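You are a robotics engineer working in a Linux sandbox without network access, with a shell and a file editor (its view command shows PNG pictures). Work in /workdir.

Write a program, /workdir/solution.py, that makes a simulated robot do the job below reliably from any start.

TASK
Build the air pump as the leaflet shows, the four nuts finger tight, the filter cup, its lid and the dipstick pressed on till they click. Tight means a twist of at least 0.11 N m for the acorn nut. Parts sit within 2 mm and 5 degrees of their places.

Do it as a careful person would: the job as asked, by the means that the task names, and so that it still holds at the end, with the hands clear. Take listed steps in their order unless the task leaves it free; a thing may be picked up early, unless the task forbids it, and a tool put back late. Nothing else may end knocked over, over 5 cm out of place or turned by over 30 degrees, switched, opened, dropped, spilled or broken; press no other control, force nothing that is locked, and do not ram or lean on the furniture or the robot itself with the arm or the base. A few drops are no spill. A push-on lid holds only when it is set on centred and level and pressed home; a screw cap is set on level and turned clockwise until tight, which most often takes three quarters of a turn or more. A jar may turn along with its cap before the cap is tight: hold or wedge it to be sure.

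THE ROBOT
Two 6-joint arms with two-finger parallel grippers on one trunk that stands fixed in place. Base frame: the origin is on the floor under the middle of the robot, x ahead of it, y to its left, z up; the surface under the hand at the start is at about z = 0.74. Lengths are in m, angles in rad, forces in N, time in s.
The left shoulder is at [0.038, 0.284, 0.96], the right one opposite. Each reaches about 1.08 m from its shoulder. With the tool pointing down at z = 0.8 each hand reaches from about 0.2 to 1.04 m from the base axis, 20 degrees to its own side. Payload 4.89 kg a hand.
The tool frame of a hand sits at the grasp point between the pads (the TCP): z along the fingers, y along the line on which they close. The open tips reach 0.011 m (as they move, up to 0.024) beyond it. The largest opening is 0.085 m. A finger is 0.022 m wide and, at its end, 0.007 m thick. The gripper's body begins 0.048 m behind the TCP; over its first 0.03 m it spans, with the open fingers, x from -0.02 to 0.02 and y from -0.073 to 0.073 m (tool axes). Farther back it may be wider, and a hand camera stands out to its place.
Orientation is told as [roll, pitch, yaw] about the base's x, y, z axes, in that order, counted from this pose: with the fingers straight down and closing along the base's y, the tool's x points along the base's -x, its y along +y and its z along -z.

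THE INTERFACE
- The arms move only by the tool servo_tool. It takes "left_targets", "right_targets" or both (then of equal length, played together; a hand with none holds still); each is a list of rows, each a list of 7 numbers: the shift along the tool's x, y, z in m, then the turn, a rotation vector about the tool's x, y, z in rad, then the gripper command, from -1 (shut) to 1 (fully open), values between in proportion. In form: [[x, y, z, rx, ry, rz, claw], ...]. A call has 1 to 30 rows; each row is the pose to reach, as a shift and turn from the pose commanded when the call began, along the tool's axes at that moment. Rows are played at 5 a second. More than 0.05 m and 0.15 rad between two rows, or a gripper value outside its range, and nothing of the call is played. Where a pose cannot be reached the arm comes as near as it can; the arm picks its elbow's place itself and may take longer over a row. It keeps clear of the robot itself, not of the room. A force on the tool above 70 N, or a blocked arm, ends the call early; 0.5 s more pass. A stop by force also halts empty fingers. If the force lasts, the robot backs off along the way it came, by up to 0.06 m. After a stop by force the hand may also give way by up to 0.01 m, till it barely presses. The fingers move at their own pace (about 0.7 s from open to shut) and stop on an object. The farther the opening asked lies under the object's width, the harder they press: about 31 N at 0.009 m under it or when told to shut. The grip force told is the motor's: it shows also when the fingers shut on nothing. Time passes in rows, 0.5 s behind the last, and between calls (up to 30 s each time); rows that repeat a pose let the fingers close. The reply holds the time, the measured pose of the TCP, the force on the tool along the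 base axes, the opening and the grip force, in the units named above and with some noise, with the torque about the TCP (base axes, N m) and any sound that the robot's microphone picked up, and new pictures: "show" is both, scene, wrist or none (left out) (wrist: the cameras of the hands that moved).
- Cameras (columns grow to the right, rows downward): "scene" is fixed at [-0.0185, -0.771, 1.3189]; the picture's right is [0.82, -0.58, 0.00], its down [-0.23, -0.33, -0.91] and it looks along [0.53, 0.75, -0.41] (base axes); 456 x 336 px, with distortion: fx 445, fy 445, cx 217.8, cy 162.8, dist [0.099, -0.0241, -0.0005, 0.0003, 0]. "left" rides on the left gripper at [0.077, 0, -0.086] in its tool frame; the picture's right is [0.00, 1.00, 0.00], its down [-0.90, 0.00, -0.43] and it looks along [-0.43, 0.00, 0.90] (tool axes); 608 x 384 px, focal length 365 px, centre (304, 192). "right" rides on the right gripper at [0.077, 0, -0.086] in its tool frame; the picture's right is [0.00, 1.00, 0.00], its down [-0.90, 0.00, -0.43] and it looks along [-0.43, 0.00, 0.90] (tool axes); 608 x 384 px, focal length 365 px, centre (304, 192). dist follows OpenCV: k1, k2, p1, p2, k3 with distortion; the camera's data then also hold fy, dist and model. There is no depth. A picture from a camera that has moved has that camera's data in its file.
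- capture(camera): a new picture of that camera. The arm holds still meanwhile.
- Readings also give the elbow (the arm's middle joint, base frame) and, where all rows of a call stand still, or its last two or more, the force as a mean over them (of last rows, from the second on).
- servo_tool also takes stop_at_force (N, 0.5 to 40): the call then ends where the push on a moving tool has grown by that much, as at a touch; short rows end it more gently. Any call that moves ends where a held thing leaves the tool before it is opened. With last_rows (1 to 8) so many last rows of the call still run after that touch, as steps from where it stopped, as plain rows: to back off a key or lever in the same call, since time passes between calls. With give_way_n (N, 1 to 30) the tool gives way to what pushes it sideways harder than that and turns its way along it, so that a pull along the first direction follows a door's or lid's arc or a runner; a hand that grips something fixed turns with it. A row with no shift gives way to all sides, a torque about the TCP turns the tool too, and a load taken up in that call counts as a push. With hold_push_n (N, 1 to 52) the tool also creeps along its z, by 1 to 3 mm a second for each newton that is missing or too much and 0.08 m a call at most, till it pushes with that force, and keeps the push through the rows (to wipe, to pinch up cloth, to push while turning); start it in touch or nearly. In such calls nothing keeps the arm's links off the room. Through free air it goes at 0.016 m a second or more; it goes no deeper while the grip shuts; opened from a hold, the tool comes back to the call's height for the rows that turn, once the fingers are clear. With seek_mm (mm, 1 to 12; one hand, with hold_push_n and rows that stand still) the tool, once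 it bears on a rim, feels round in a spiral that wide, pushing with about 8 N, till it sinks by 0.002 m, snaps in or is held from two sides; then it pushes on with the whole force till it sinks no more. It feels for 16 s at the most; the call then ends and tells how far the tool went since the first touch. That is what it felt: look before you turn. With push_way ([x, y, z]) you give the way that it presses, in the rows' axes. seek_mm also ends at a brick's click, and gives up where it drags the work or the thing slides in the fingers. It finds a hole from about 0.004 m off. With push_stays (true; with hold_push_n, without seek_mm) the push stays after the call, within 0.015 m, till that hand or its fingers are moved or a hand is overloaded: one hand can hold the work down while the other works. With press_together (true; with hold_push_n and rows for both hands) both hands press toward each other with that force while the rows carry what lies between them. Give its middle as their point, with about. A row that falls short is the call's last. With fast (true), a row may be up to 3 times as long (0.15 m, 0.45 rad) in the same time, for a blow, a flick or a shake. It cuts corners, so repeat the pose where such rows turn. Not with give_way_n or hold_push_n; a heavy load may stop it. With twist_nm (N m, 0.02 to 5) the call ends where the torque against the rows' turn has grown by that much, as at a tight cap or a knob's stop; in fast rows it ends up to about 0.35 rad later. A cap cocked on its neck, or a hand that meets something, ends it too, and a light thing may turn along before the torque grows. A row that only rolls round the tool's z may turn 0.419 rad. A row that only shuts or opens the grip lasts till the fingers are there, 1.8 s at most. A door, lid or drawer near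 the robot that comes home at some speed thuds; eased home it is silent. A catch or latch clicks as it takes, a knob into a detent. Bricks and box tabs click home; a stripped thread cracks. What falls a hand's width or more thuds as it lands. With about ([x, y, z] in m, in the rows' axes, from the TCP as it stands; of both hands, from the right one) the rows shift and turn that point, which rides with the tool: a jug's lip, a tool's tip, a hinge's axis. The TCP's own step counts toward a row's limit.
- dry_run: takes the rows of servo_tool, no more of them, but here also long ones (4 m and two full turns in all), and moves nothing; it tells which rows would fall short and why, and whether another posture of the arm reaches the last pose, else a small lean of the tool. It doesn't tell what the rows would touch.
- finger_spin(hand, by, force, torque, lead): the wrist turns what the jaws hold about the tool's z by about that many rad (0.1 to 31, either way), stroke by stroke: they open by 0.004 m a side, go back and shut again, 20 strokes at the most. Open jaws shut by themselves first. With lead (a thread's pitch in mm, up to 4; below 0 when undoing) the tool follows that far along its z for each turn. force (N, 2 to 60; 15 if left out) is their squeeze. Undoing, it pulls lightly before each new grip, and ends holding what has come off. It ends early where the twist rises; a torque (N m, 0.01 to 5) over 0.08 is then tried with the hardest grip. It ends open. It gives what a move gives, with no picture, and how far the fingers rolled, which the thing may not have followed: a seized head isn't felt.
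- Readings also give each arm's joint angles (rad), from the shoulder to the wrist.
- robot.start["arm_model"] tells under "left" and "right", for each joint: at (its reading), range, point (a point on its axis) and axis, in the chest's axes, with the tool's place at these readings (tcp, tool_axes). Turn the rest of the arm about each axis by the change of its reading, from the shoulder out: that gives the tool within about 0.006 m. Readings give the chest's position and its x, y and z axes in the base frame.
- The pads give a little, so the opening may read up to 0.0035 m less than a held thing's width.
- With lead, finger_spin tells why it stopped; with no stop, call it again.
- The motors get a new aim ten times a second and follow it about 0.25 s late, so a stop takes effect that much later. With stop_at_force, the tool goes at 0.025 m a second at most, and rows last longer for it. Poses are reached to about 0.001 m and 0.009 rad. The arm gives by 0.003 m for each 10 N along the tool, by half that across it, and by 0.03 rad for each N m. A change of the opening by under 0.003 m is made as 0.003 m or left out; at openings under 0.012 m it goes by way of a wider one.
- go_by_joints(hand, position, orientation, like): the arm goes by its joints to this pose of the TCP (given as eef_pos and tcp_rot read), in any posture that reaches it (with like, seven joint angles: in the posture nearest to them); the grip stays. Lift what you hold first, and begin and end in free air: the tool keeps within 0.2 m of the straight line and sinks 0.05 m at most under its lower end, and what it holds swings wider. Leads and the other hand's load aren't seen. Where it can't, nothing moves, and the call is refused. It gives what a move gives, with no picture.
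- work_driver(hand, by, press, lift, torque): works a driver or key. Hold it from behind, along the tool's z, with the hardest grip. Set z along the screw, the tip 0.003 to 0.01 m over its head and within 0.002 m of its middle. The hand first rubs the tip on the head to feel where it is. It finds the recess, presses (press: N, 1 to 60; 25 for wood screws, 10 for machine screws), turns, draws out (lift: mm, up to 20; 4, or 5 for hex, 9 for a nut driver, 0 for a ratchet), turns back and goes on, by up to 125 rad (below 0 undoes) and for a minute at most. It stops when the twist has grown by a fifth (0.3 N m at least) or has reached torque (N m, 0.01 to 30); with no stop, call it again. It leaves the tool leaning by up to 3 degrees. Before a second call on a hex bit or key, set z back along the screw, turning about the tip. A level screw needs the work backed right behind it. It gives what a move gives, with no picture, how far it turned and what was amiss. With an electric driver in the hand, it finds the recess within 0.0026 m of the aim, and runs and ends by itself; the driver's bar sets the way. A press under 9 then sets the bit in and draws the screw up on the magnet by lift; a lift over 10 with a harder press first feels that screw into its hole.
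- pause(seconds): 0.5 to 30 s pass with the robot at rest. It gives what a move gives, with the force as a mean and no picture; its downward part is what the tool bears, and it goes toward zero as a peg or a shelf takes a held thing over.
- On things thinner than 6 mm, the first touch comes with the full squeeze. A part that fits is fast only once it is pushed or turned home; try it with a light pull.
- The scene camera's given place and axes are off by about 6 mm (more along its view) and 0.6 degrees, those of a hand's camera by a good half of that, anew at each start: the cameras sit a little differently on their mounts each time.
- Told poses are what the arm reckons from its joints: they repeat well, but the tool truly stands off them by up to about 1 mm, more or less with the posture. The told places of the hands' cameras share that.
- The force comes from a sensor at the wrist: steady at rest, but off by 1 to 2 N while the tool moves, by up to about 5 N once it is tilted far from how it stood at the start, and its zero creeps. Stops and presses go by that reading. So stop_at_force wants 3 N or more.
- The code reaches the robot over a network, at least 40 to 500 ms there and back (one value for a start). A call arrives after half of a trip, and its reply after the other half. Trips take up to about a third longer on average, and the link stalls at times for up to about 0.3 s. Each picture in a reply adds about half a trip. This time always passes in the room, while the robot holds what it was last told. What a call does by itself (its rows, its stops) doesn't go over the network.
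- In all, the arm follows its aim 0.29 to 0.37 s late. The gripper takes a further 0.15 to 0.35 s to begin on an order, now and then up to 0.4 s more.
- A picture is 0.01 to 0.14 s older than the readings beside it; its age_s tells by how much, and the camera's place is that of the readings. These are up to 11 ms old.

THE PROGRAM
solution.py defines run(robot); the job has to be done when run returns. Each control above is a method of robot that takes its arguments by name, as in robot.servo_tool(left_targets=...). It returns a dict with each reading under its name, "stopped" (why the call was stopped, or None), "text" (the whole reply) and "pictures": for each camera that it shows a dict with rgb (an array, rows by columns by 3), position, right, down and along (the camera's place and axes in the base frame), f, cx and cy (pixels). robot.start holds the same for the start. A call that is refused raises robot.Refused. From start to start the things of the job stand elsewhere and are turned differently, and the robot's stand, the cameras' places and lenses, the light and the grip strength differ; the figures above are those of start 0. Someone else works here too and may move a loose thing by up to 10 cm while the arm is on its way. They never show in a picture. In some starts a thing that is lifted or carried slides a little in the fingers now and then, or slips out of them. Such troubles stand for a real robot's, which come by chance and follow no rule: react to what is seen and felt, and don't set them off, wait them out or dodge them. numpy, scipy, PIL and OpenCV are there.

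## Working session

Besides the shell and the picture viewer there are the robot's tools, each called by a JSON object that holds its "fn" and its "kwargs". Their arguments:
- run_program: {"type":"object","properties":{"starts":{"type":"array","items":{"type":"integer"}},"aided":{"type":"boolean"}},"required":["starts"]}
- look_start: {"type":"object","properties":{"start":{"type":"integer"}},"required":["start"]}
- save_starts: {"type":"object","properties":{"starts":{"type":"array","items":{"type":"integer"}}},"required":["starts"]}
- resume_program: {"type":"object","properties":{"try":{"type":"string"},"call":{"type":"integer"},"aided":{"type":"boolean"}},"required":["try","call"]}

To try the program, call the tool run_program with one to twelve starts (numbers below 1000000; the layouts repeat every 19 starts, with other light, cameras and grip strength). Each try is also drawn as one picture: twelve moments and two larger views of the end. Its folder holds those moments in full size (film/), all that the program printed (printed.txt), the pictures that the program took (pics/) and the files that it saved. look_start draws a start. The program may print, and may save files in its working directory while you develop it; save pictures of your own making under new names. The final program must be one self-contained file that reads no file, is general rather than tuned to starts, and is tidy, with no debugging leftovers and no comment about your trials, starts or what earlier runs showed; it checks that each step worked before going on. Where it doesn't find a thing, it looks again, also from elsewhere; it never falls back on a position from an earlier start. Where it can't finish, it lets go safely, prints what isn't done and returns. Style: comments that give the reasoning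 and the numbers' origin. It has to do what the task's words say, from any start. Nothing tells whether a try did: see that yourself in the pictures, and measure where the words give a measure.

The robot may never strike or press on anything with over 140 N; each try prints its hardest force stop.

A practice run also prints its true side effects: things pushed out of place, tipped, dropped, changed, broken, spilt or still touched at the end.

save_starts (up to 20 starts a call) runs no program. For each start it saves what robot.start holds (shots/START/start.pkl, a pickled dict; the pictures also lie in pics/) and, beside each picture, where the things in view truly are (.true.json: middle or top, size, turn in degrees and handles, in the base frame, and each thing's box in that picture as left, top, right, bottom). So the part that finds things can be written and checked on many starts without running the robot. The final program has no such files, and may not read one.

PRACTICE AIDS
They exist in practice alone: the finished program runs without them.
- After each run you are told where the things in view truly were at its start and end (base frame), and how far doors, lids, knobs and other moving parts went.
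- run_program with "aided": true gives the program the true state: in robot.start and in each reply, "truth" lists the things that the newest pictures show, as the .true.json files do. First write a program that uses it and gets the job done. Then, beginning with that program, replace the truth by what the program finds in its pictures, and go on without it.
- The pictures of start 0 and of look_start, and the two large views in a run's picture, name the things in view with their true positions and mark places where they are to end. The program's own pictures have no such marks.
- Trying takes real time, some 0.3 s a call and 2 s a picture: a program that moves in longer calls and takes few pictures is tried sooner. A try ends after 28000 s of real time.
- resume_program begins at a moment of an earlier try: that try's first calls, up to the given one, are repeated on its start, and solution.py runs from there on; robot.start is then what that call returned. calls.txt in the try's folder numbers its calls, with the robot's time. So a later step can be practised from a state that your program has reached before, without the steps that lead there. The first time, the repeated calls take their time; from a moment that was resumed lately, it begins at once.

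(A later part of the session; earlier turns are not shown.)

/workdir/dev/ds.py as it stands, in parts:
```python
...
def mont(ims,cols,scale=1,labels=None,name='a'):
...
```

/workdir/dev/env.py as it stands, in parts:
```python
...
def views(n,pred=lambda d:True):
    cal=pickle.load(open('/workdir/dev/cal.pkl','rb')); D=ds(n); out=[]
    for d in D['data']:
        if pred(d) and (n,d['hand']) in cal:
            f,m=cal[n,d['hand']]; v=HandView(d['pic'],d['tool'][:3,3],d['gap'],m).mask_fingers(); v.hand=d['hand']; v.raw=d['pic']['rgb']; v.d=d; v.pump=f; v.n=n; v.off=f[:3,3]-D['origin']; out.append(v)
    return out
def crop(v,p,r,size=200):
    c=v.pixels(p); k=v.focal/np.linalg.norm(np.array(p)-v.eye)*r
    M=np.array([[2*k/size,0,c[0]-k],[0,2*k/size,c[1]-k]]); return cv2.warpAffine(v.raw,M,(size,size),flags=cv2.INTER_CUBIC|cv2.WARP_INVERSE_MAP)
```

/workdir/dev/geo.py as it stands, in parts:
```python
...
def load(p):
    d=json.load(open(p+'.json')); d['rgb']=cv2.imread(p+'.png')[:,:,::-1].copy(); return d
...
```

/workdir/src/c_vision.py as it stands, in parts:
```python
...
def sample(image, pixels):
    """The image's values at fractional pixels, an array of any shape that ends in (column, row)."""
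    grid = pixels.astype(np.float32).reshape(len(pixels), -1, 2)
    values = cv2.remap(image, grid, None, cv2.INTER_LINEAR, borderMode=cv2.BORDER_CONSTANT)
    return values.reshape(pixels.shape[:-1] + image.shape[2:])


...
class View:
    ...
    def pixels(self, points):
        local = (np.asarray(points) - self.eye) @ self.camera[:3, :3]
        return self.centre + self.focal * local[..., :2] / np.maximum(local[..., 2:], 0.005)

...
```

```bash
cd /workdir && cat src/f_grasps.py src/g_job.py
```

```text
# ---------------------------------------------------------------------------------------------
# Choosing how to take a part and how to set it down
# ---------------------------------------------------------------------------------------------
FROM_ABOVE = np.array([[0, 1, 0], [1, 0, 0], [0, 0, -1.0]])     # the tool in a part's frame, closing along its x
STEEPEST = 64 * DEG     # a hand that leans more has its wrist on the bench


@dataclasses.dataclass
class Hold:
    """A way to hold a part: the tool's pose in the part's frame, and the opening on it."""
    tool: np.ndarray
    width: float
    cost: float
    rough: bool = False     # the part will turn in the closing fingers, so its pose there is not known


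@dataclasses.dataclass
class Transfer:
    arm: Arm
    hold: Hold
    opening: float          # before the grip
    goal: np.ndarray        # the part's pose when it is let go
    cost: float


def hold_at(waist, axes, width, across, depth, cost, rough=False):
    """The hold that has the waist `depth` mm from the finger tips and `across` mm off the pads' middle."""
    place = waist - axes @ (across * MM, 0, tip_reach(width * MM) - depth * MM)
    return Hold(pose(place, axes), width * MM, cost, rough)


def holds_of(kind, leans):
    """The holds of a kind with the hand at these angles (degrees) to its axis, the surest first."""
    grips = [(0, kind.width)] + ([(90, kind.crosswise)] if kind.crosswise else [])
    if kind.turns == 1:
        grips.append((180, kind.width))
    offsets = (0, 12, -12, 24, -24) if kind.width > 50 else (0, 2.5, -2.5, 5, -5)
    holds = [hold_at(kind.waist * MM * UP, turn(z=spin * DEG) @ turn(x=lean * DEG) @ FROM_ABOVE, width, across, depth,
                     0.5 * rank + 1.5 * abs(across) / max(offsets) + 3 * (width > 80))
             for spin, width in grips for lean in leans for across in offsets for rank, depth in enumerate(kind.depths)]
    return sorted(holds, key=lambda hold: hold.cost)


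def rough_holds(part):
    """Holds from any side, for a small part that lies too close to something for a true one."""
    corners = part.kind.shape.corners @ part.frame[:3, :3].T
    if part.kind.width > 30 or part.frame[2, 2] > 0.5:
        return []
    holds = []
    for side, lean, depth in itertools.product(np.arange(0, 360, 15) * DEG, (0, 15, -15), (4, 2)):
        axes = tool_axes(side, lean * DEG)
        width = np.ptp(corners @ axes[:, 1]) / MM
        waist = UP * (part.kind.height / 2 if part.kind.height < 0.03 else part.kind.waist * MM)
        if width < 1.6 * part.kind.width:
            holds.append(hold_at(waist, part.frame[:3, :3].T @ axes, width, 0, depth, 4 + width / 20, rough=True))
    return holds


def same_turns(kind):
    """The turns about its axis that leave a part as it is."""
    return [pose(axes=turn(z=angle)) for angle in np.arange(kind.turns or 24) * 2 * np.pi / (kind.turns or 24)]


def tool_cost(arm, tool, openings, solids, bound=np.inf):
    """What speaks against a tool pose: an awkward arm, a leaning hand and little room; inf if it cannot be."""
    if -tool[2, 2] < np.cos(STEEPEST) or abs(tool[2, 1]) > 0.42 or arm.joints(tool) is None:
        return np.inf
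    cost = 0.6 * arm.strain(tool) + 2 * np.arccos(min(1, -tool[2, 2])) ** 2
    for opening in openings:
        if cost >= bound:
            return np.inf
        fingers, *rest = gripper_balls(opening)
        near = solids.clearance(moved_balls(tool, fingers))
        if near < 0:
            return np.inf
        far = arm.clearance(tool, rest, solids)
        if far < 0:
            return np.inf
        cost += (0.5 * max(0, 1 - near / (3 * MM)) + 1.5 * max(0, 1 - far / (12 * MM))) / len(openings)
    return cost


def best_pick(arm, part, hold, solids):
    """The cheapest of a hold's equal turns on a part as it lies: the cost, the turned hold, the opening."""
    best = np.inf, hold, OPEN
    for margin in (6 * MM, 3 * MM):         # between each pad and the part, before they close
        opening = min(OPEN, hold.width + 2 * margin)
        for same in [np.eye(4)] if hold.rough else same_turns(part.kind):
            tool = part.frame @ same @ hold.tool
            if abs(tool[2, 1]) < (0.42 if part.kind.levels is RACKED else 0.2):
                extra = 0.8 * (margin < 6 * MM)
                cost = extra + tool_cost(arm, tool, (opening, hold.width), solids, best[0] - extra)
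                if cost < best[0]:
                    best = cost, dataclasses.replace(hold, tool=same @ hold.tool), opening
    return best


def best_place(arm, hold, goals, solids):
    """The cheapest of some poses to let a held part go at, and its cost."""
    best = np.inf, None
    for goal in goals:
        cost = tool_cost(arm, goal @ hold.tool, (min(OPEN, hold.width + 7 * MM), hold.width), solids, best[0])
        if cost < best[0]:
            best = cost, goal
    return best


def plan_transfer(arms, part, holds, place, solids):
    """The cheapest way to take a part with one of the holds; `place` gives the cost and pose of letting it go."""
    best = None
    for hold, arm in itertools.product(holds, arms):
        if best and hold.cost >= best.cost - 0.3:
            break
        pick_cost, turned, opening = best_pick(arm, part, hold, solids)
        if hold.cost + pick_cost < (best.cost if best else np.inf):
            place_cost, goal = place(arm, turned)
            if hold.cost + pick_cost + place_cost < (best.cost if best else np.inf):
                best = Transfer(arm, turned, opening, goal, hold.cost + pick_cost + place_cost)
    return best
# ---------------------------------------------------------------------------------------------
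# The job
# ---------------------------------------------------------------------------------------------
BENCH_HEIGHT = 0.74     # as the task tells it; the pump's fit corrects it


@dataclasses.dataclass
class Seat:
    """Where a part is to end. It meets what guides it `entry` mm above that."""
    kind: Kind
    frame: np.ndarray
    entry: float
    leans: tuple = (0, 9, -9, 18, -18)       # degrees between the hand and the part's axis

    def raised(self, height):
        return shifted(self.frame, height * MM * UP)


class Job:
    def __init__(self, robot):
        self.robot = robot
        self.arms = [Arm(robot, "left"), Arm(robot, "right")]
        self.bench = None
        self.busy = None            # the arm that is over the bench
        self.held = None            # the part in its fingers, and the hold

    # ----- moving and looking -----------------------------------------------------------------
    def solids(self, without=()):
        if self.bench is None:      # nothing on the bench is as high as the hands are at the start
            return Solids([block(pose(), (150, 2000), (-2000, 2000), (0, 1045))])
        return self.bench.solids(without)

    def use(self, arm):
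        """Parks the other arm beside the bench, so that the two never meet."""
        for other in self.arms:
            if other is not arm and self.busy in (other, None):
                other.travel(pose((0.3, 0.58 * other.side, 1.12), tool_axes(np.pi)), self.solids())
        self.busy = arm

    def look(self, arm, target, distance, tilt=15, earlier=(), without=()):
        """A view of a point, from about `tilt` degrees off the vertical and from another side than the earlier ones."""
        self.use(arm)
        solids, hand = self.solids(), gripper_balls(arm.opening)
        screens = self.solids(without)
        options = []
        for side, slant, farther in itertools.product(np.arange(0, 360, 30) * DEG, (0, 15, 30, 45), (0, 0.05, 0.11)):
            axes = tool_axes(side, (slant - 25.45) * DEG)
            camera = pose(axes=axes) @ arm.mount
            # The point is put a little above the picture's middle, clear of the fingers.
            sight = camera[:3, :3] @ unit(np.array([0, -0.1, 1]))
            tool = pose(target - (distance + farther) * sight - camera[:3, 3], axes)
            angles, now = arm.joints(tool), arm.joints(arm.aim)
            if angles is not None:
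                alike = sum(max(0, 1 - angle_between(sight, target - view.eye) / (35 * DEG)) for view in earlier)
                options.append((abs(slant - tilt) / 30 + 12 * farther + arm.strain(tool) + 4 * alike
                                + (0 if now is None else 0.1 * abs(angles - now)[5]), tool))
        options.sort(key=lambda option: option[0])
        probes = target + 0.008 * np.array([(0, 0, 0), (1, 0, 0), (-1, 0, 0), (0, 1, 0), (0, -1, 0)])
        for hidden_allowed in (0, 2, 5):
            for _, tool in options:
                hidden = screens.hide((tool @ arm.mount)[:3, 3], probes).sum() if hidden_allowed < 5 else 0
                if hidden <= hidden_allowed and arm.clearance(tool, hand, solids) > 0.008 and arm.path(tool, solids):
                    arm.travel(tool, solids)
                    return arm.picture()
        return None

    def nearest_arms(self, point):
        return sorted(self.arms, key=lambda arm: np.linalg.norm(apply(arm.mirror, arm.shoulder) - point)
                      - 0.15 * (arm is self.busy))

    def glance(self, target, distance, **how):
        """A list with the view of the first arm that can take it."""
        for arm in self.nearest_arms(target):
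            view = self.look(arm, target, distance, **how)
            if view:
                return [view.mask_fingers()]
        return []

    # ----- getting to know the bench ----------------------------------------------------------
    def find_pump(self):
        """The pump's pose to a few mm, from high above."""
        body = Shape([prism(slab(114, 140, 1, 0, x=-11), 6.3), prism(slab(74, 100, 12, 6), 80)])
        for x, y in ((0.55, 0.1), (0.8, 0.15), (0.55, -0.3), (0.55, 0.45), (0.35, 0), (0.8, -0.3)):
            for view in self.glance(np.array([x, y, BENCH_HEIGHT]), 0.52, tilt=0):
                tries = []
                for pixel in peaks(cv2.blur(view.paint("pump blue"), (91, 91)), 0.15, 61, 3):
                    spot = view.on_level(pixel, BENCH_HEIGHT + 0.02) - 0.02 * UP
                    for yaw in np.arange(-30, 31, 6) * DEG:
                        frame = view.centred(body, pose(spot, turn(z=yaw)), "pump blue")
                        for _ in range(2):
                            frame[:3, 3] = view.on_level(view.slide(PUMP, frame, 30)[1], BENCH_HEIGHT)
                        frame = fit(PUMP, frame, [view], (0.01, 0.01, 0.005, 0, 0, 0.1))
                        tries.append((view.support(PUMP, frame), frame))
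                score, frame = max(tries, key=lambda scored: scored[0], default=(0, None))
                if score > 0.55:
                    return frame
        raise Failed("the pump is nowhere to be seen")

    def survey(self):
        """Measures the pump, both cameras' mounts, the fittings and the loose parts."""
        for arm in self.arms:
            arm.mount = rough_mount(HandView(self.robot.start["pictures"][arm.name], arm.measured[:3, 3],
                                             arm.gap, arm.mount))
        self.bench = Bench(self.find_pump())
        views = []
        for arm in self.nearest_arms(self.bench.spot(0, 0)):
            own = []
            for tilt in (15, 30, 30, 30, 45, 45):
                own += filter(None, [self.look(arm, self.bench.spot(0, 0, 142), 0.25, tilt, own)])
                if len(own) >= 4:
                    pump, mount = calibrate(PUMP, self.bench.pump, own, arm.mount)
                    if np.median([view.support(PUMP, pump) for view in own]) > 0.6:
                        break
            else:
                raise Failed(f"the {arm.name} camera does not show the pump as it should be")
            arm.mount = mount
            if views:
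                shift = self.bench.pump[:3, 3] - pump[:3, 3]
                arm.rebase(shift)
                for view in own:
                    view.tool, view.camera = shifted(view.tool, shift), shifted(view.camera, shift)
            else:
                self.bench = Bench(pump)
            for x, y in ((-130, 130), (60, 130), (60, 380), (-130, 380)):
                own += filter(None, [self.look(arm, self.bench.spot(x, y * arm.side), 0.36, 0)])
            views += [view.mask_fingers() for view in own]
        if not self.bench.measure_fittings(views):
            raise Failed("the board with the plates or the strip with the washers is not to be seen")
        self.bench.loose = self.bench.recognise(views, KINDS)
        # What is still missing may be hidden by the pump, and would be in the way there.
        for x, y in ((95, 0), (-95, 0)):
            if len(self.bench.loose) < sum(kind.count for kind in KINDS):
                self.bench.loose += self.bench.recognise(self.glance(self.bench.spot(x, y), 0.28, tilt=0),
                                                         KINDS, self.bench.loose)

    def find(self, kind, near=None):
        """A loose part of this kind; if none is known, it is sought near a point and then all over the bench."""
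        spots = [self.bench.spot(x, y) for x, y in itertools.product((-130, 90), (0, -150, 150, -310, 310, -470, 450))]
        spots.sort(key=lambda spot: np.linalg.norm(spot - (self.bench.spot(0, 0) if near is None else near)))
        looks = [] if near is None else [(near, 0.3, 0), (near, 0.25, 30)]
        looks += [(spot, 0.3, 0) for spot in spots] + [(spot, 0.22, 30) for spot in spots]
        views = []
        for target, distance, tilt in looks:
            if any(part.kind is kind for part in self.bench.loose):
                break
            views += self.glance(target, distance, tilt=tilt, earlier=views[-1:] if tilt else ())
            self.bench.loose += self.bench.recognise(views[-2:], KINDS, self.bench.loose)
        parts = [part for part in self.bench.loose if part.kind is kind]
        if not parts:
            raise Failed(f"no {kind.name} is to be seen")
        return parts

    def update(self, part, views):
        """Measures a loose part anew; one that is no longer there is struck from the list."""
        others = [other for other in self.bench.loose if other is not part]
        found = locate(part.kind, part.frame, views)
        if len(views) == 1:
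            # At first sight from near by, other ways of lying are weighed too.
            rivals = self.bench.recognise(views, [part.kind], others)
            found = max([found] + [rival for rival in rivals if clash(rival, part)], key=score_of)
        if found.score < SURE or any(clash(found, other) for other in others):
            self.bench.loose = others + self.bench.recognise(views[-1:], [part.kind], others)
            raise Mishap(f"the {part.kind.name} is not where it was", part.waist)
        part.frame, part.score = found.frame, found.score

    # ----- taking and carrying ----------------------------------------------------------------
    def release_pose(self, arm, hold, seat, solids):
        """The lowest pose down to which the hand can bring a part, with its cost."""
        for height in np.arange(0, max(1.0, seat.entry - 6), 1.0 if seat.entry < 20 else 6.0):
            cost, goal = best_place(arm, hold, [seat.raised(height) @ same for same in same_turns(seat.kind)], solids)
            if goal is not None:
                return cost + min(1.0, height / 8), goal
        return np.inf, None

    def to_seat(self, arms, part, seat):
        """The best way to take a part straight to its seat, if there is one."""
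        holds = holds_of(part.kind, seat.leans)
        if part.kind is NUT:        # to be turned, it is held by two flats on the tool's axis
            holds = [hold for hold in holds if hold.width < 15 * MM and np.hypot(*hold.tool[:2, 3]) < 0.1 * MM]
        solids = self.solids([part])
        return plan_transfer(arms, part, holds, lambda arm, hold: self.release_pose(arm, hold, seat, solids), solids)

    def free_spots(self, part, seat):
        """Roomy spots on the bench, from which an arm can take a part on to its seat; the nearest first."""
        spots = np.array([self.bench.spot(x, y) for x in range(-185, 101, 15) for y in range(-540, 451, 15)])
        room = self.solids([part]).distances(spots + 5 * MM * UP)[1:].min(0) - part.kind.width * MM / 2

        def reaches(arm, point):
            return any(arm.joints(pose(point + 0.03 * UP, tool_axes(side))) is not None for side in (0, np.pi))

        arms = [arm for arm in self.arms if reaches(arm, seat.frame[:3, 3])]
        costs = (np.linalg.norm(spots - part.waist, axis=1) + np.linalg.norm(spots - seat.frame[:3, 3], axis=1)
                 + 12 * np.maximum(0, 0.06 - room))
        chosen = []
        for index in np.argsort(costs):
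            spot = spots[index]
            if (room[index] > 0.025 and len(chosen) < 12 and all(np.linalg.norm(spot - other) > 0.05 for other in chosen)
                    and any(reaches(arm, spot * 1.03) for arm in arms)):
                chosen.append(spot)
        return chosen

    def resting_pose(self, arm, kind, hold, axes, spots, solids):
        """The best pose to set a held part down at, turned about the vertical from `axes`, with its cost."""
        for number, spot in enumerate(spots):
            # A finger's corner may reach the bench first; the part then drops these last millimetres.
            for drop in (0.6 * MM, 2 * MM, 3.5 * MM):
                goals = [kind.lying(axes, spot + drop * UP, yaw) for yaw in np.arange(0, 360, 20) * DEG]
                cost, goal = best_place(arm, hold, goals, solids)
                if goal is not None:
                    return cost + 0.1 * number + drop / (3 * MM), goal
        return np.inf, None

    def to_bench(self, arms, part, seat):
        """The best way to put a part on a free spot, from where it can go on: upright if that helps and can be."""
        kind, solids, spots = part.kind, self.solids([part]), self.free_spots(part, seat)
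        lying = part.frame[2, 2] < 0.5
        ways = []
        if UPRIGHT_ALLOWED(kind):
            ways.append((holds_of(kind, (54, -54, 45, -45, 36, -36) if lying else (0, 9, -9, 18, -18, 27, -27, 36, -36)),
                         lambda hold: UPRIGHT))
        if lying:
            leans = [side * lean for lean in range(54, 127, 9) for side in (1, -1)]
            ways.append((holds_of(kind, leans) + rough_holds(part), lambda hold: part.frame[:3, :3]))
        for holds, axes in ways:
            transfer = plan_transfer(arms, part, holds, lambda arm, hold: self.resting_pose(
                arm, kind, hold, axes(hold), spots, solids), solids)
            if transfer:
                return transfer
        return None

    def choose(self, parts, seat, arms):
        """Which of these parts to take, how, and whether straight to the seat."""
        for planner in (self.to_seat, self.to_bench):
            plans = [(planner(arms, part, seat), part) for part in parts]
            plans = [(transfer, part) for transfer, part in plans if transfer]
            if plans:
                return *min(plans, key=lambda plan: plan[0].cost), planner == self.to_seat
        return None, parts[0], False

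    def take(self, part, transfer, first_view):
        """Looks at a part once more from just above, grips it and lifts it."""
        arm, hold = transfer.arm, transfer.hold
        arm.opening = transfer.opening
        above = backed(part.frame @ hold.tool, 0.055)
        arm.travel(above if arm.path(above, self.solids()) else backed(above, -0.03), self.solids())
        self.update(part, [first_view, arm.picture().mask_fingers()])
        tool = part.frame @ hold.tool
        arm.settle(backed(tool, 0.03))
        arm.settle(backed(tool, min(0.025, hold_depth(part, hold) + 4 * MM)))
        # A thin part on a flat top is taken with the finger tips on that top.
        growth = tip_reach(hold.width) - tip_reach(transfer.opening)
        grounded = self.solids([part]).clearance(moved_balls(tool, gripper_balls(hold.width)[0])) < 0.6 * MM
        goal = backed(tool, -(growth + 2 * MM) * grounded)
        touched = arm.feel(goal[:3, 3] - arm.aim[:3, 3], 5)
        short = (tool[:3, 3] - arm.measured[:3, 3]) @ tool[:3, 2]
        if touched and short > 2 * MM:
            raise Mishap(f"a finger met something over the {part.kind.name}", part.waist)
        if touched and growth > 1.2 * MM:
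            arm.play([backed(arm.aim, growth - 0.7 * MM)])
        arm.grip(hold.width - 10 * MM)
        # The pads give by up to 3.5 mm; a part that is taken roughly may turn to its narrowest.
        least = min(part.kind.width, part.kind.crosswise or 99) * MM if hold.rough or part.kind is NUT else hold.width
        if not least - 5 * MM < arm.gap < hold.width + 2 * MM:
            raise Mishap(f"the fingers did not close on the {part.kind.name}", part.waist)
        # The pads have drawn the part to their middle.
        gripped = inverse(arm.measured) @ part.frame
        gripped[:3, 3] -= (0, apply(gripped, part.kind.waist * MM * UP)[1], 0)
        self.bench.loose.remove(part)
        self.held = part, dataclasses.replace(hold, tool=inverse(gripped))
        arm.opening = hold.width - 10 * MM
        arm.load = moved_balls(gripped, np.vstack([box_balls(x, y, z, 9, 1) for x, y, z, _ in part.kind.boxes()]))
        arm.move(shifted(arm.aim, 0.025 * UP))
        return self.held[1]
```

View /workdir/start0/pics/000_left.png

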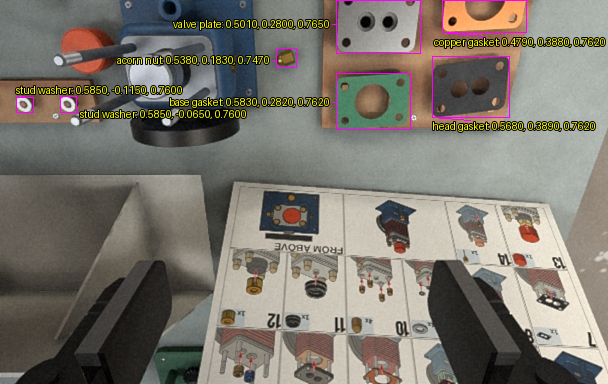

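```bash
cd /workdir && cat dev/env.py dev/ds.py dev/t13.py dev/build.py dev/t11.py; ls runs; ls runs/012_start0 runs/012_start0/*; cat shots/0/pics/000_scene.true.json | head -c 1500
```

```text
import sys,glob,time,pickle; sys.path.insert(0,'/workdir/dev')
from ds import *
for _p in sorted(glob.glob('/workdir/src/*.py')): exec(compile(open(_p).read(),_p,'exec'))
np.set_printoptions(precision=2,suppress=True,linewidth=160)
def overlay(view,items,scale=3,box=None,raw=None):
    im=np.clip(view.rgb if raw is None else raw,0,255).astype(np.uint8)
    px=[view.pixels(s.edges(view,f,2.5)[0]) for s,f in items]
    if box is None:
        a=np.vstack(px); lo=np.maximum(a.min(0)-10,0).astype(int); hi=np.minimum(a.max(0)+10,(608,384)).astype(int)
    elif box=='all': lo,hi=np.array([0,0]),np.array([608,384])
    else:
        c=np.vstack(px).mean(0); lo=np.clip(c-box/2,0,(608-box,384-box)).astype(int); hi=lo+box
    im=cv2.resize(im[lo[1]:hi[1],lo[0]:hi[0]],None,fx=scale,fy=scale,interpolation=cv2.INTER_CUBIC)
    for p in px:
        for u,v in (p-lo+0.5)*scale-0.5: cv2.circle(im,(int(round(u*8)),int(round(v*8))),8,(255,0,255),-1,cv2.LINE_AA,3)
    return im
def score(shape,sights,sig=1.0):
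    a=b=0
    for v,f in sights:
        _,_,off,dis=v.match(shape,f,max(sig,1.0),3.0); a+=(dis*np.exp(-.5*(off/sig)**2)).sum(); b+=len(off)
    return a/b
def tune(build,par,sights,step,sig,keys=None):
    for k in keys or list(par):
        s=lambda d: score(build({**par,k:par[k]+d}),sights,sig)
        a,b,c=s(-step),s(0),s(step)
        d=np.clip(0.5*(c-a)/max(2*b-a-c,1e-9),-1.5,1.5)*step
        par[k]=round(par[k]+d,2)
    return par
def views(n,pred=lambda d:True):
    cal=pickle.load(open('/workdir/dev/cal.pkl','rb')); D=ds(n); out=[]
    for d in D['data']:
        if pred(d) and (n,d['hand']) in cal:
            f,m=cal[n,d['hand']]; v=HandView(d['pic'],d['tool'][:3,3],d['gap'],m).mask_fingers(); v.hand=d['hand']; v.raw=d['pic']['rgb']; v.d=d; v.pump=f; v.n=n; v.off=f[:3,3]-D['origin']; out.append(v)
    return out
def crop(v,p,r,size=200):
    c=v.pixels(p); k=v.focal/np.linalg.norm(np.array(p)-v.eye)*r
    M=np.array([[2*k/size,0,c[0]-k],[0,2*k/size,c[1]-k]]); return cv2.warpAffine(v.raw,M,(size,size),flags=cv2.INTER_CUBIC|cv2.WARP_INVERSE_MAP)
import pickle,glob,numpy as np,cv2
SETS={int(p.split('start')[1].split('/')[0]):p for p in glob.glob('/workdir/runs/01[34]_start*/data.pkl')}
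def ds(n): return pickle.load(open(SETS[n],'rb'))
def mont(ims,cols,scale=1,labels=None,name='a'):
    out=[]
    for i,im in enumerate(ims):
        im=np.ascontiguousarray(im)
        if im.ndim==2: im=np.dstack([im]*3)
        im=np.clip(im,0,255).astype(np.uint8)
        if scale!=1: im=cv2.resize(im,None,fx=scale,fy=scale,interpolation=cv2.INTER_CUBIC if scale>1 else cv2.INTER_AREA)
        if labels is not None: cv2.putText(im,str(labels[i]),(3,14),0,0.45,(255,255,0),1)
        out.append(im)
    h=max(i.shape[0] for i in out); w=max(i.shape[1] for i in out)
    out=[np.pad(i,((0,h-i.shape[0]),(0,w-i.shape[1]),(0,0))) for i in out]
    while len(out)%cols: out.append(out[0]*0)
    cv2.imwrite('/workdir/v/%s.png'%name,np.vstack([np.hstack(out[i:i+cols]) for i in range(0,len(out),cols)])[:,:,::-1])
from env import *
def setup(n):
    A=views(n); V=[v for v in A if v.d['tag']=='survey']
    for v in V: v.camera=shifted(v.camera,A[0].pump[:3,3]-v.pump[:3,3])
    B=Bench(A[0].pump); B.measure_fittings(V); return A,V,B
if __name__=='__main__':
    for n in SETS:
        A,V,B=setup(n); o=B.overhead(V,0,2); print(n,[(B.local(f[:3,3])[0].round().item(),round(bearing(f[:,0])/DEG)) for f in [B.stand_foot(o,y) for y in (225,-220)]])
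    A,V,B=setup(11); o=B.overhead(V,9,2); ims=[np.rot90(o.rgb*1.3*o.free[...,None]),np.rot90(o.paint('wood')*255)]
    A,V,B=setup(6); S=B.solids()
    for fr in B.by_face(CUP,V,0,{}):
        g=B.good_views(CUP,fr[0],V,S); print(B.local(fr[0][:3,3]),len(g))
        if g:
            p=locate(CUP,fr[0],g[:1]); q=locate(CUP,p.frame,g); print(p.score,q.score,B.local(q.frame[:3,3]),[(v.support(CUP.shape,q.frame),v.colouring(CUP.shape,q.frame,'black')) for v in g]); ims+=[overlay(v,[(CUP.shape,q.frame)],3,80) for v in g[:2]]
            if len(ims)>3: break
    mont(ims,2,1.3)
import glob,sys
def source(extra=()):
    parts=[open(p).read().strip('\n') for p in sorted(glob.glob('/workdir/src/*.py'))+list(extra)]
    return '\n\n\n'.join(parts)+'\n'
if __name__=='__main__':
    open('/workdir/solution.py','w').write(source(['/workdir/dev/'+a+'.py' for a in sys.argv[1:]]))
from env import *
import sys
ims=[]
for n in map(int,sys.argv[1:]):
    A=views(n); V=[v for v in A if v.d['tag']=='survey']
    for v in V: v.camera=shifted(v.camera,A[0].pump[:3,3]-v.pump[:3,3])
    B=Bench(A[0].pump); t=time.time(); ok=B.measure_fittings(V); t1=time.time(); found=B.recognise(V,KINDS)
    print(n,ok,'%.1f %.1f s'%(t1-t,time.time()-t1),[B.local(f[0][:3,3])[:2].round().tolist()+[round(bearing(f[0][:,0])/DEG)] for f in B.fittings[:2]],[(B.local(f[:3,3])[0].round().item(),round(bearing(f[:,0])/DEG)) for f in [B.stand_foot(B.overhead(V,0,2),y) for y in (225,-220)]],len(found))
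    T=[t for v in A for t in v.d['truth']]; line=[]
    for p in found:
        c=apply(p.frame,(p.kind.shape.corners.min(0)+p.kind.shape.corners.max(0))/2)-A[0].off
        cand=[np.linalg.norm(c-t['centre']) for t in T if p.kind.name in t['name']]
        e=min(cand+[9])/MM
        if p.score<.7 or 2<e<60: line.append('%s %.2f%s'%(p.kind.name[:9],p.score,'' if e<2 else ' ?' if e>60 else ' ERR%.0f'%e))
    print('   ',', '.join(line),' MISSING',[k.name for k in KINDS if sum(p.kind is k for p in found)<k.count],flush=True)
002_start0
003_start0
004_start0
005_start0
006_start0
007_start0
008_start0
009_start0
010_start0
011_start0
012_start0
013_start3
014_start1
014_start11
014_start12
014_start17
014_start5
014_start6
014_start8
014_start9
runs/012_start0/calls.txt
runs/012_start0/film.png
runs/012_start0/printed.txt
runs/012_start0/solution.py

runs/012_start0:
calls.txt
film
film.png
pics
printed.txt
solution.py

runs/012_start0/film:
00_472s.png
01_472s.png
02_497s.png
03_497s.png
04_524s.png
05_524s.png
06_552s.png
07_552s.png
08_582s.png
09_582s.png
10_599s.png
11_599s.png

runs/012_start0/pics:
310_right.json
310_right.png
313_right.json
313_right.png
319_right.json
319_right.png
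330_right.json
330_right.png
332_right.json
332_right.png
335_right.json
335_right.png
349_right.json
349_right.png
351_right.json
351_right.png
358_right.json
358_right.png
361_right.json
361_right.png
363_right.json
363_right.png
{"time_s": 0.0, "things": [{"name": "base gasket", "centre": [0.583, 0.282, 0.762], "size": [0.082, 0.058, 0.002], "yaw": -86.0, "tilt": 0, "foot_top_z": [0.761, 0.762], "box": [161, 160, 190, 174]}, {"name": "copper gasket", "centre": [0.479, 0.388, 0.762], "size": [0.082, 0.058, 0.002], "yaw": -87.0, "tilt": 0, "foot_top_z": [0.761, 0.763], "box": [115, 156, 143, 169]}, {"name": "head gasket", "centre": [0.568, 0.389, 0.762], "size": [0.082, 0.058, 0.002], "yaw": -83.0, "tilt": 0, "foot_top_z": [0.761, 0.762], "box": [141, 150, 169, 162]}, {"name": "valve plate", "centre": [0.501, 0.28, 0.765], "size": [0.082, 0.058, 0.008], "yaw": -90.0, "tilt": 0, "foot_top_z": [0.761, 0.769], "box": [137, 164, 166, 181]}, {"name": "finned cylinder", "centre": [0.364, 0.103, 0.77], "size": [0.082, 0.058, 0.06], "yaw": -92.0, "tilt": 0, "foot_top_z": [0.74, 0.8], "box": [118, 190, 153, 231]}, {"name": "intake valve", "centre": [0.638, -0.217, 0.748], "size": [0.017, 0.017, 0.016], "yaw": 170.0, "tilt": 0, "foot_top_z": [0.74, 0.756]}, {"name": "outlet valve", "centre": [0.432, 0.087, 0.748], "size": [0.017, 0.017, 0.016], "yaw": 65.0, "tilt": 0, "foot_top_z": [0.74, 0.756], "box": [160, 209, 167, 217]}, {"name": "cylinder head", "centre": [0.373, 0.382, 0.756], "size": [0.099, 0.058, 0.033], "yaw": -108.0, "tilt": 0, "foot_top_z": [0.74, 0.773], "box": [84, 163, 107, 185]}, {"name": "stud washer", "centre": [0.585, -0.065, 0.76], "size": [0.017, 0.017, 0.002], "yaw": -90.0, "tilt": 0, "foo
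```

```bash
cd /workdir && cat runs/010_start0/printed.txt | cut -c1-420 | head -60; sed -n '/^def run/,$p' runs/010_start0/solution.py
```

```text
over t 341.6 [0.5594, 0.0479, 0.968] F [-0.3, 0.8, -0.4] T [-0.12, -0.06, 0.0] gap 0.0139 27.9  {}
over     acorn nut [0.559, 0.049, 0.95] -89.0 0
touch t 343.7 [0.56, 0.048, 0.9609] F [-0.1, 0.3, 1.1] T [-0.06, -0.09, 0.01] gap 0.0139 28.4 : the force on the tool changed by as much as  {}
on     acorn nut [0.56, 0.049, 0.943] -89.0 0
spin t 409.4 [0.5599, 0.0484, 0.9584] F [-0.6, 0.0, 1.0] T [0.0, -0.09, 0.0] gap 0.0223 0.1  {'fingers rolled': 19.373, 'strokes': 7}
['fingers rolled: 19.373', 'strokes: 7']
spun     acorn nut [0.56, 0.049, 0.939] -120.0 0
spin t 471.4 [0.5606, 0.0489, 0.9561] F [-0.4, 0.4, 0.2] T [-0.06, -0.06, 0.01] gap 0.0223 0.1  {'fingers rolled': 15.708, 'strokes': 6}
['fingers rolled: 15.708', 'strokes: 6']
spun     acorn nut [0.56, 0.049, 0.936] 60.0 0
spin t 496.8 [0.56, 0.0486, 0.9552] F [-0.4, 0.5, 0.4] T [-0.07, -0.08, 0.01] gap 0.0223 0.0 o the torque asked for {'fingers rolled': 2.217, 'strokes': 3}
['fingers rolled: 2.217', 'strokes: 3', 'stopped: the twist at the wrist rose to the torque asked for']
spun     acorn nut [0.56, 0.049, 0.936] -105.0 0
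def run(robot):
    L=Arm(robot,'left'); A=Arm(robot,'right'); A.g=-0.9
    to=PUMP[:2]+(0.0197,-0.031)
    fix(A,[*to,0.9682]); rep(A,'over'); see(A,'over',['nut'])
    down(A,0.016,4,step=0.002); rep(A,'touch'); see(A,'on',['nut'])
    for k in range(3):
        A.last=r=robot.finger_spin(hand='right',by=20,force=20,torque=0.2,lead=1.25); rep(A,'spin'); said(r); see(A,'spun',['nut'])
```

```bash
cd /workdir && cat runs/012_start0/printed.txt | cut -c1-330 | head -30; python3 - <<'E'
import json
t=json.load(open('shots/3/pics/000_scene.true.json'))
for x in t['things']: print({k:v for k,v in x.items() if k!='box'})
E
```

```text
grip t 512.4 [0.4682, -0.1896, 0.7649] F [-0.3, -0.1, 0.3] T [0.02, -0.06, 0.02] gap 0.0428 30.8  {}
over     filter cup [0.539, 0.084, 0.965] -149.0 0
down t 524.0 [0.54, 0.0839, 0.9536] F [1.1, 0.0, 0.8] T [-0.11, -0.13, 0.01] gap 0.0428 30.2 ): the force on the tool changed by as much as {}
press8 t 527.1 [0.5406, 0.0836, 0.9495] F [1.7, -2.4, 7.7] T [-0.04, 0.02, 0.02] gap 0.0428 30.6  {}
[]
press16 t 530.1 [0.5406, 0.0837, 0.9493] F [0.7, -3.3, 15.6] T [-0.07, 0.06, 0.02] gap 0.0428 30.6  {}
[]
press30 t 533.1 [0.5407, 0.084, 0.946] F [1.1, -2.2, 29.3] T [-0.2, 0.27, 0.08] gap 0.0428 30.9  {'heard': 'snap'}
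['heard: snap']
grip t 546.9 [0.5527, -0.3499, 0.7636] F [-0.7, 0.1, 0.5] T [-0.02, -0.11, 0.01] gap 0.03 18.5  {}
over     filter element [0.539, 0.085, 0.98] -160.0 0
down t 557.3 [0.5396, 0.0839, 0.9665] F [-0.5, 0.4, 1.3] T [-0.03, -0.11, 0.01] gap 0.03 18.6 ): the force on the tool changed by as much as {}
down     filter element [0.539, 0.084, 0.954] -160.0 0
after     filter element [0.541, 0.085, 0.944] -160.0 0
grip t 570.9 [0.5347, -0.0231, 0.82] F [-1.8, -1.9, -0.5] T [0.09, -0.23, 0.0] gap 0.0 23.0  {'stops so far': '2, the hardest at 80 N'}
down t 579.2 [0.5409, 0.0844, 0.9808] F [-0.4, 0.8, 1.3] T [-0.11, -0.09, 0.0] gap 0.0 23.0 : the force on the tool changed by as much as  {'stops so far': '2, the hardest at 80 N'}
press8 t 582.3 [0.5409, 0.0844, 0.9807] F [-1.5, -0.5, 9.0] T [-0.18, -0.09, -0.02] gap 0.0 23.1  {'stops so far': '2, the hardest at 80 N'}
['stops so far: 2, the hardest at 80 N']
press16 t 585.3 [0.541, 0.0846, 0.9806] F [-3.9, -3.2, 16.9] T [-0.29, 0.05, -0.03] gap 0.0 23.1  {'stops so far': '2, the hardest at 80 N'}
['stops so far: 2, the hardest at 80 N']
press30 t 588.3 [0.541, 0.0847, 0.9805] F [-5.8, -4.7, 31.1] T [-0.45, 0.12, -0.03] gap 0.0 23.0  {'stops so far': '2, the hardest at 80 N'}
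['stops so far: 2, the hardest at 80 N']
dip     oil dipstick [0.412, -0.037, 0.75] 64.0 90
dip     oil dipstick [0.412, -0.037, 0.75] 64.0 90
{'name': 'base gasket', 'centre': [0.631, 0.234, 0.762], 'size': [0.082, 0.058, 0.002], 'yaw': -89.0, 'tilt': 0, 'foot_top_z': [0.761, 0.762]}
{'name': 'copper gasket', 'centre': [0.542, 0.335, 0.762], 'size': [0.082, 0.058, 0.002], 'yaw': -79.0, 'tilt': 0, 'foot_top_z': [0.761, 0.763]}
{'name': 'head gasket', 'centre': [0.625, 0.335, 0.762], 'size': [0.082, 0.058, 0.002], 'yaw': -87.0, 'tilt': 0, 'foot_top_z': [0.761, 0.763]}
{'name': 'valve plate', 'centre': [0.554, 0.221, 0.764], 'size': [0.082, 0.058, 0.008], 'yaw': -95.0, 'tilt': 21, 'foot_top_z': [0.749, 0.779]}
{'name': 'finned cylinder', 'centre': [0.467, 0.021, 0.77], 'size': [0.082, 0.058, 0.06], 'yaw': -155.0, 'tilt': 0, 'foot_top_z': [0.74, 0.8]}
{'name': 'intake valve', 'centre': [0.484, -0.058, 0.748], 'size': [0.017, 0.017, 0.016], 'yaw': 44.0, 'tilt': 0, 'foot_top_z': [0.74, 0.756]}
{'name': 'outlet valve', 'centre': [0.475, -0.117, 0.748], 'size': [0.017, 0.017, 0.016], 'yaw': 56.0, 'tilt': 0, 'foot_top_z': [0.74, 0.756]}
{'name': 'cylinder head', 'centre': [0.418, 0.302, 0.756], 'size': [0.099, 0.058, 0.033], 'yaw': -112.0, 'tilt': 0, 'foot_top_z': [0.74, 0.773]}
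{'name': 'stud washer', 'centre': [0.635, -0.115, 0.76], 'size': [0.017, 0.017, 0.002], 'yaw': -90.0, 'tilt': 0, 'foot_top_z': [0.759, 0.761]}
{'name': 'stud washer', 'centre': [0.635, -0.165, 0.76], 'size': [0.017, 0.017, 0.002], 'yaw': -90.0, 'tilt': 0, 'foot_top_z': [0.759, 0.761]}
{'name': 'stud washer', 'centre': [0.635, -0.215, 0.76], 'size': [0.017, 0.017, 0.002], 'yaw': -90.0, 'tilt': 0, 'foot_top_z': [0.759, 0.761]}
{'name': 'stud washer', 'centre': [0.635, -0.265, 0.76], 'size': [0.017, 0.017, 0.002], 'yaw': -90.0, 'tilt': 0, 'foot_top_z': [0.759, 0.761]}
{'name': 'filter element', 'centre': [0.582, -0.169, 0.751], 'size': [0.03, 0.03, 0.023], 'yaw': -69.0, 'tilt': 0, 'foot_top_z': [0.74, 0.763]}
{'name': 'acorn nut', 'centre': [0.588, -0.08, 0.747], 'size': [0.016, 0.014, 0.02], 'yaw': 90.0, 'tilt': 90, 'foot_top_z': [0.74, 0.754]}
{'name': 'acorn nut', 'centre': [0.6, -0.244, 0.747], 'size': [0.016, 0.014, 0.02], 'yaw': -8.0, 'tilt': 90, 'foot_top_z': [0.74, 0.754]}
{'name': 'acorn nut', 'centre': [0.569, -0.309, 0.747], 'size': [0.016, 0.014, 0.02], 'yaw': 83.0, 'tilt': 90, 'foot_top_z': [0.74, 0.754]}
```

```bash
cd /workdir && python3 - <<'E'
import json,glob
for n in range(19):
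    seen={}
    for p in glob.glob(f'shots/{n}/pics/*.true.json'):
        for x in json.load(open(p))['things']:
            seen[x['name'],tuple(x['centre'])]=x
    odd=[(x['name'],x['tilt'],x['foot_top_z']) for x in seen.values() if (x['tilt'] not in (0,90)) or (x['tilt']==90 and 'nut' not in x['name'] and 'dip' not in x['name']) or ('washer' in x['name'] and x['centre'][2]<.758) or (('gasket' in x['name'] or 'plate' in x['name']) and x['foot_top_z'][0]<.76)]
    print(n,len(seen),odd)
E
```

```text
0 16 []
1 16 []
2 16 []
3 16 [('valve plate', 21, [0.749, 0.779])]
4 16 []
5 16 []
6 16 [('copper gasket', 21, [0.749, 0.772])]
7 16 []
8 16 [('stud washer', 0, [0.749, 0.751])]
9 16 []
10 16 []
11 16 [('stud washer', 0, [0.749, 0.751])]
12 16 []
13 16 []
14 16 []
15 16 []
16 16 [('valve plate', 23, [0.749, 0.78])]
17 16 [('copper gasket', 21, [0.749, 0.772]), ('valve plate', 21, [0.749, 0.778])]
18 16 []
```

```bash
cd /workdir/dev && cat > t15.py <<'E'
from env import *
ims=[]
for n,name in ((6,'copper gasket'),(17,'copper gasket'),(17,'valve plate'),(3,'valve plate')):
    A=views(n); T=[t for v in A for t in v.d['truth'] if t['name']==name][0]; c=np.array(T['centre'])
    S=sorted([v for v in A if sample(v.free,v.pixels(c[None]))[0]>.5],key=lambda v:np.linalg.norm(v.eye-c))[:4]
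    ims+=[crop(v,c+v.off,0.075,260) for v in S]+[np.zeros((5,5,3))]*(4-len(S))
mont(ims,4)
E
python3 t15.py; ls ../runs/006_start0/film ../runs/009_start0/pics | head -40
```

```text
../runs/006_start0/film:
00_0s.png
01_12s.png
02_24s.png
03_35s.png
04_47s.png
05_63s.png
06_69s.png
07_81s.png
08_93s.png
09_105s.png
10_117s.png
11_126s.png

../runs/009_start0/pics:
253_right.json
253_right.png
260_right.json
260_right.png
264_right.json
264_right.png
269_right.json
269_right.png
270_right.json
270_right.png
273_right.json
273_right.png
279_right.json
279_right.png
282_right.json
282_right.png
285_right.json
285_right.png
287_right.json
287_right.png
289_right.json
289_right.png
```

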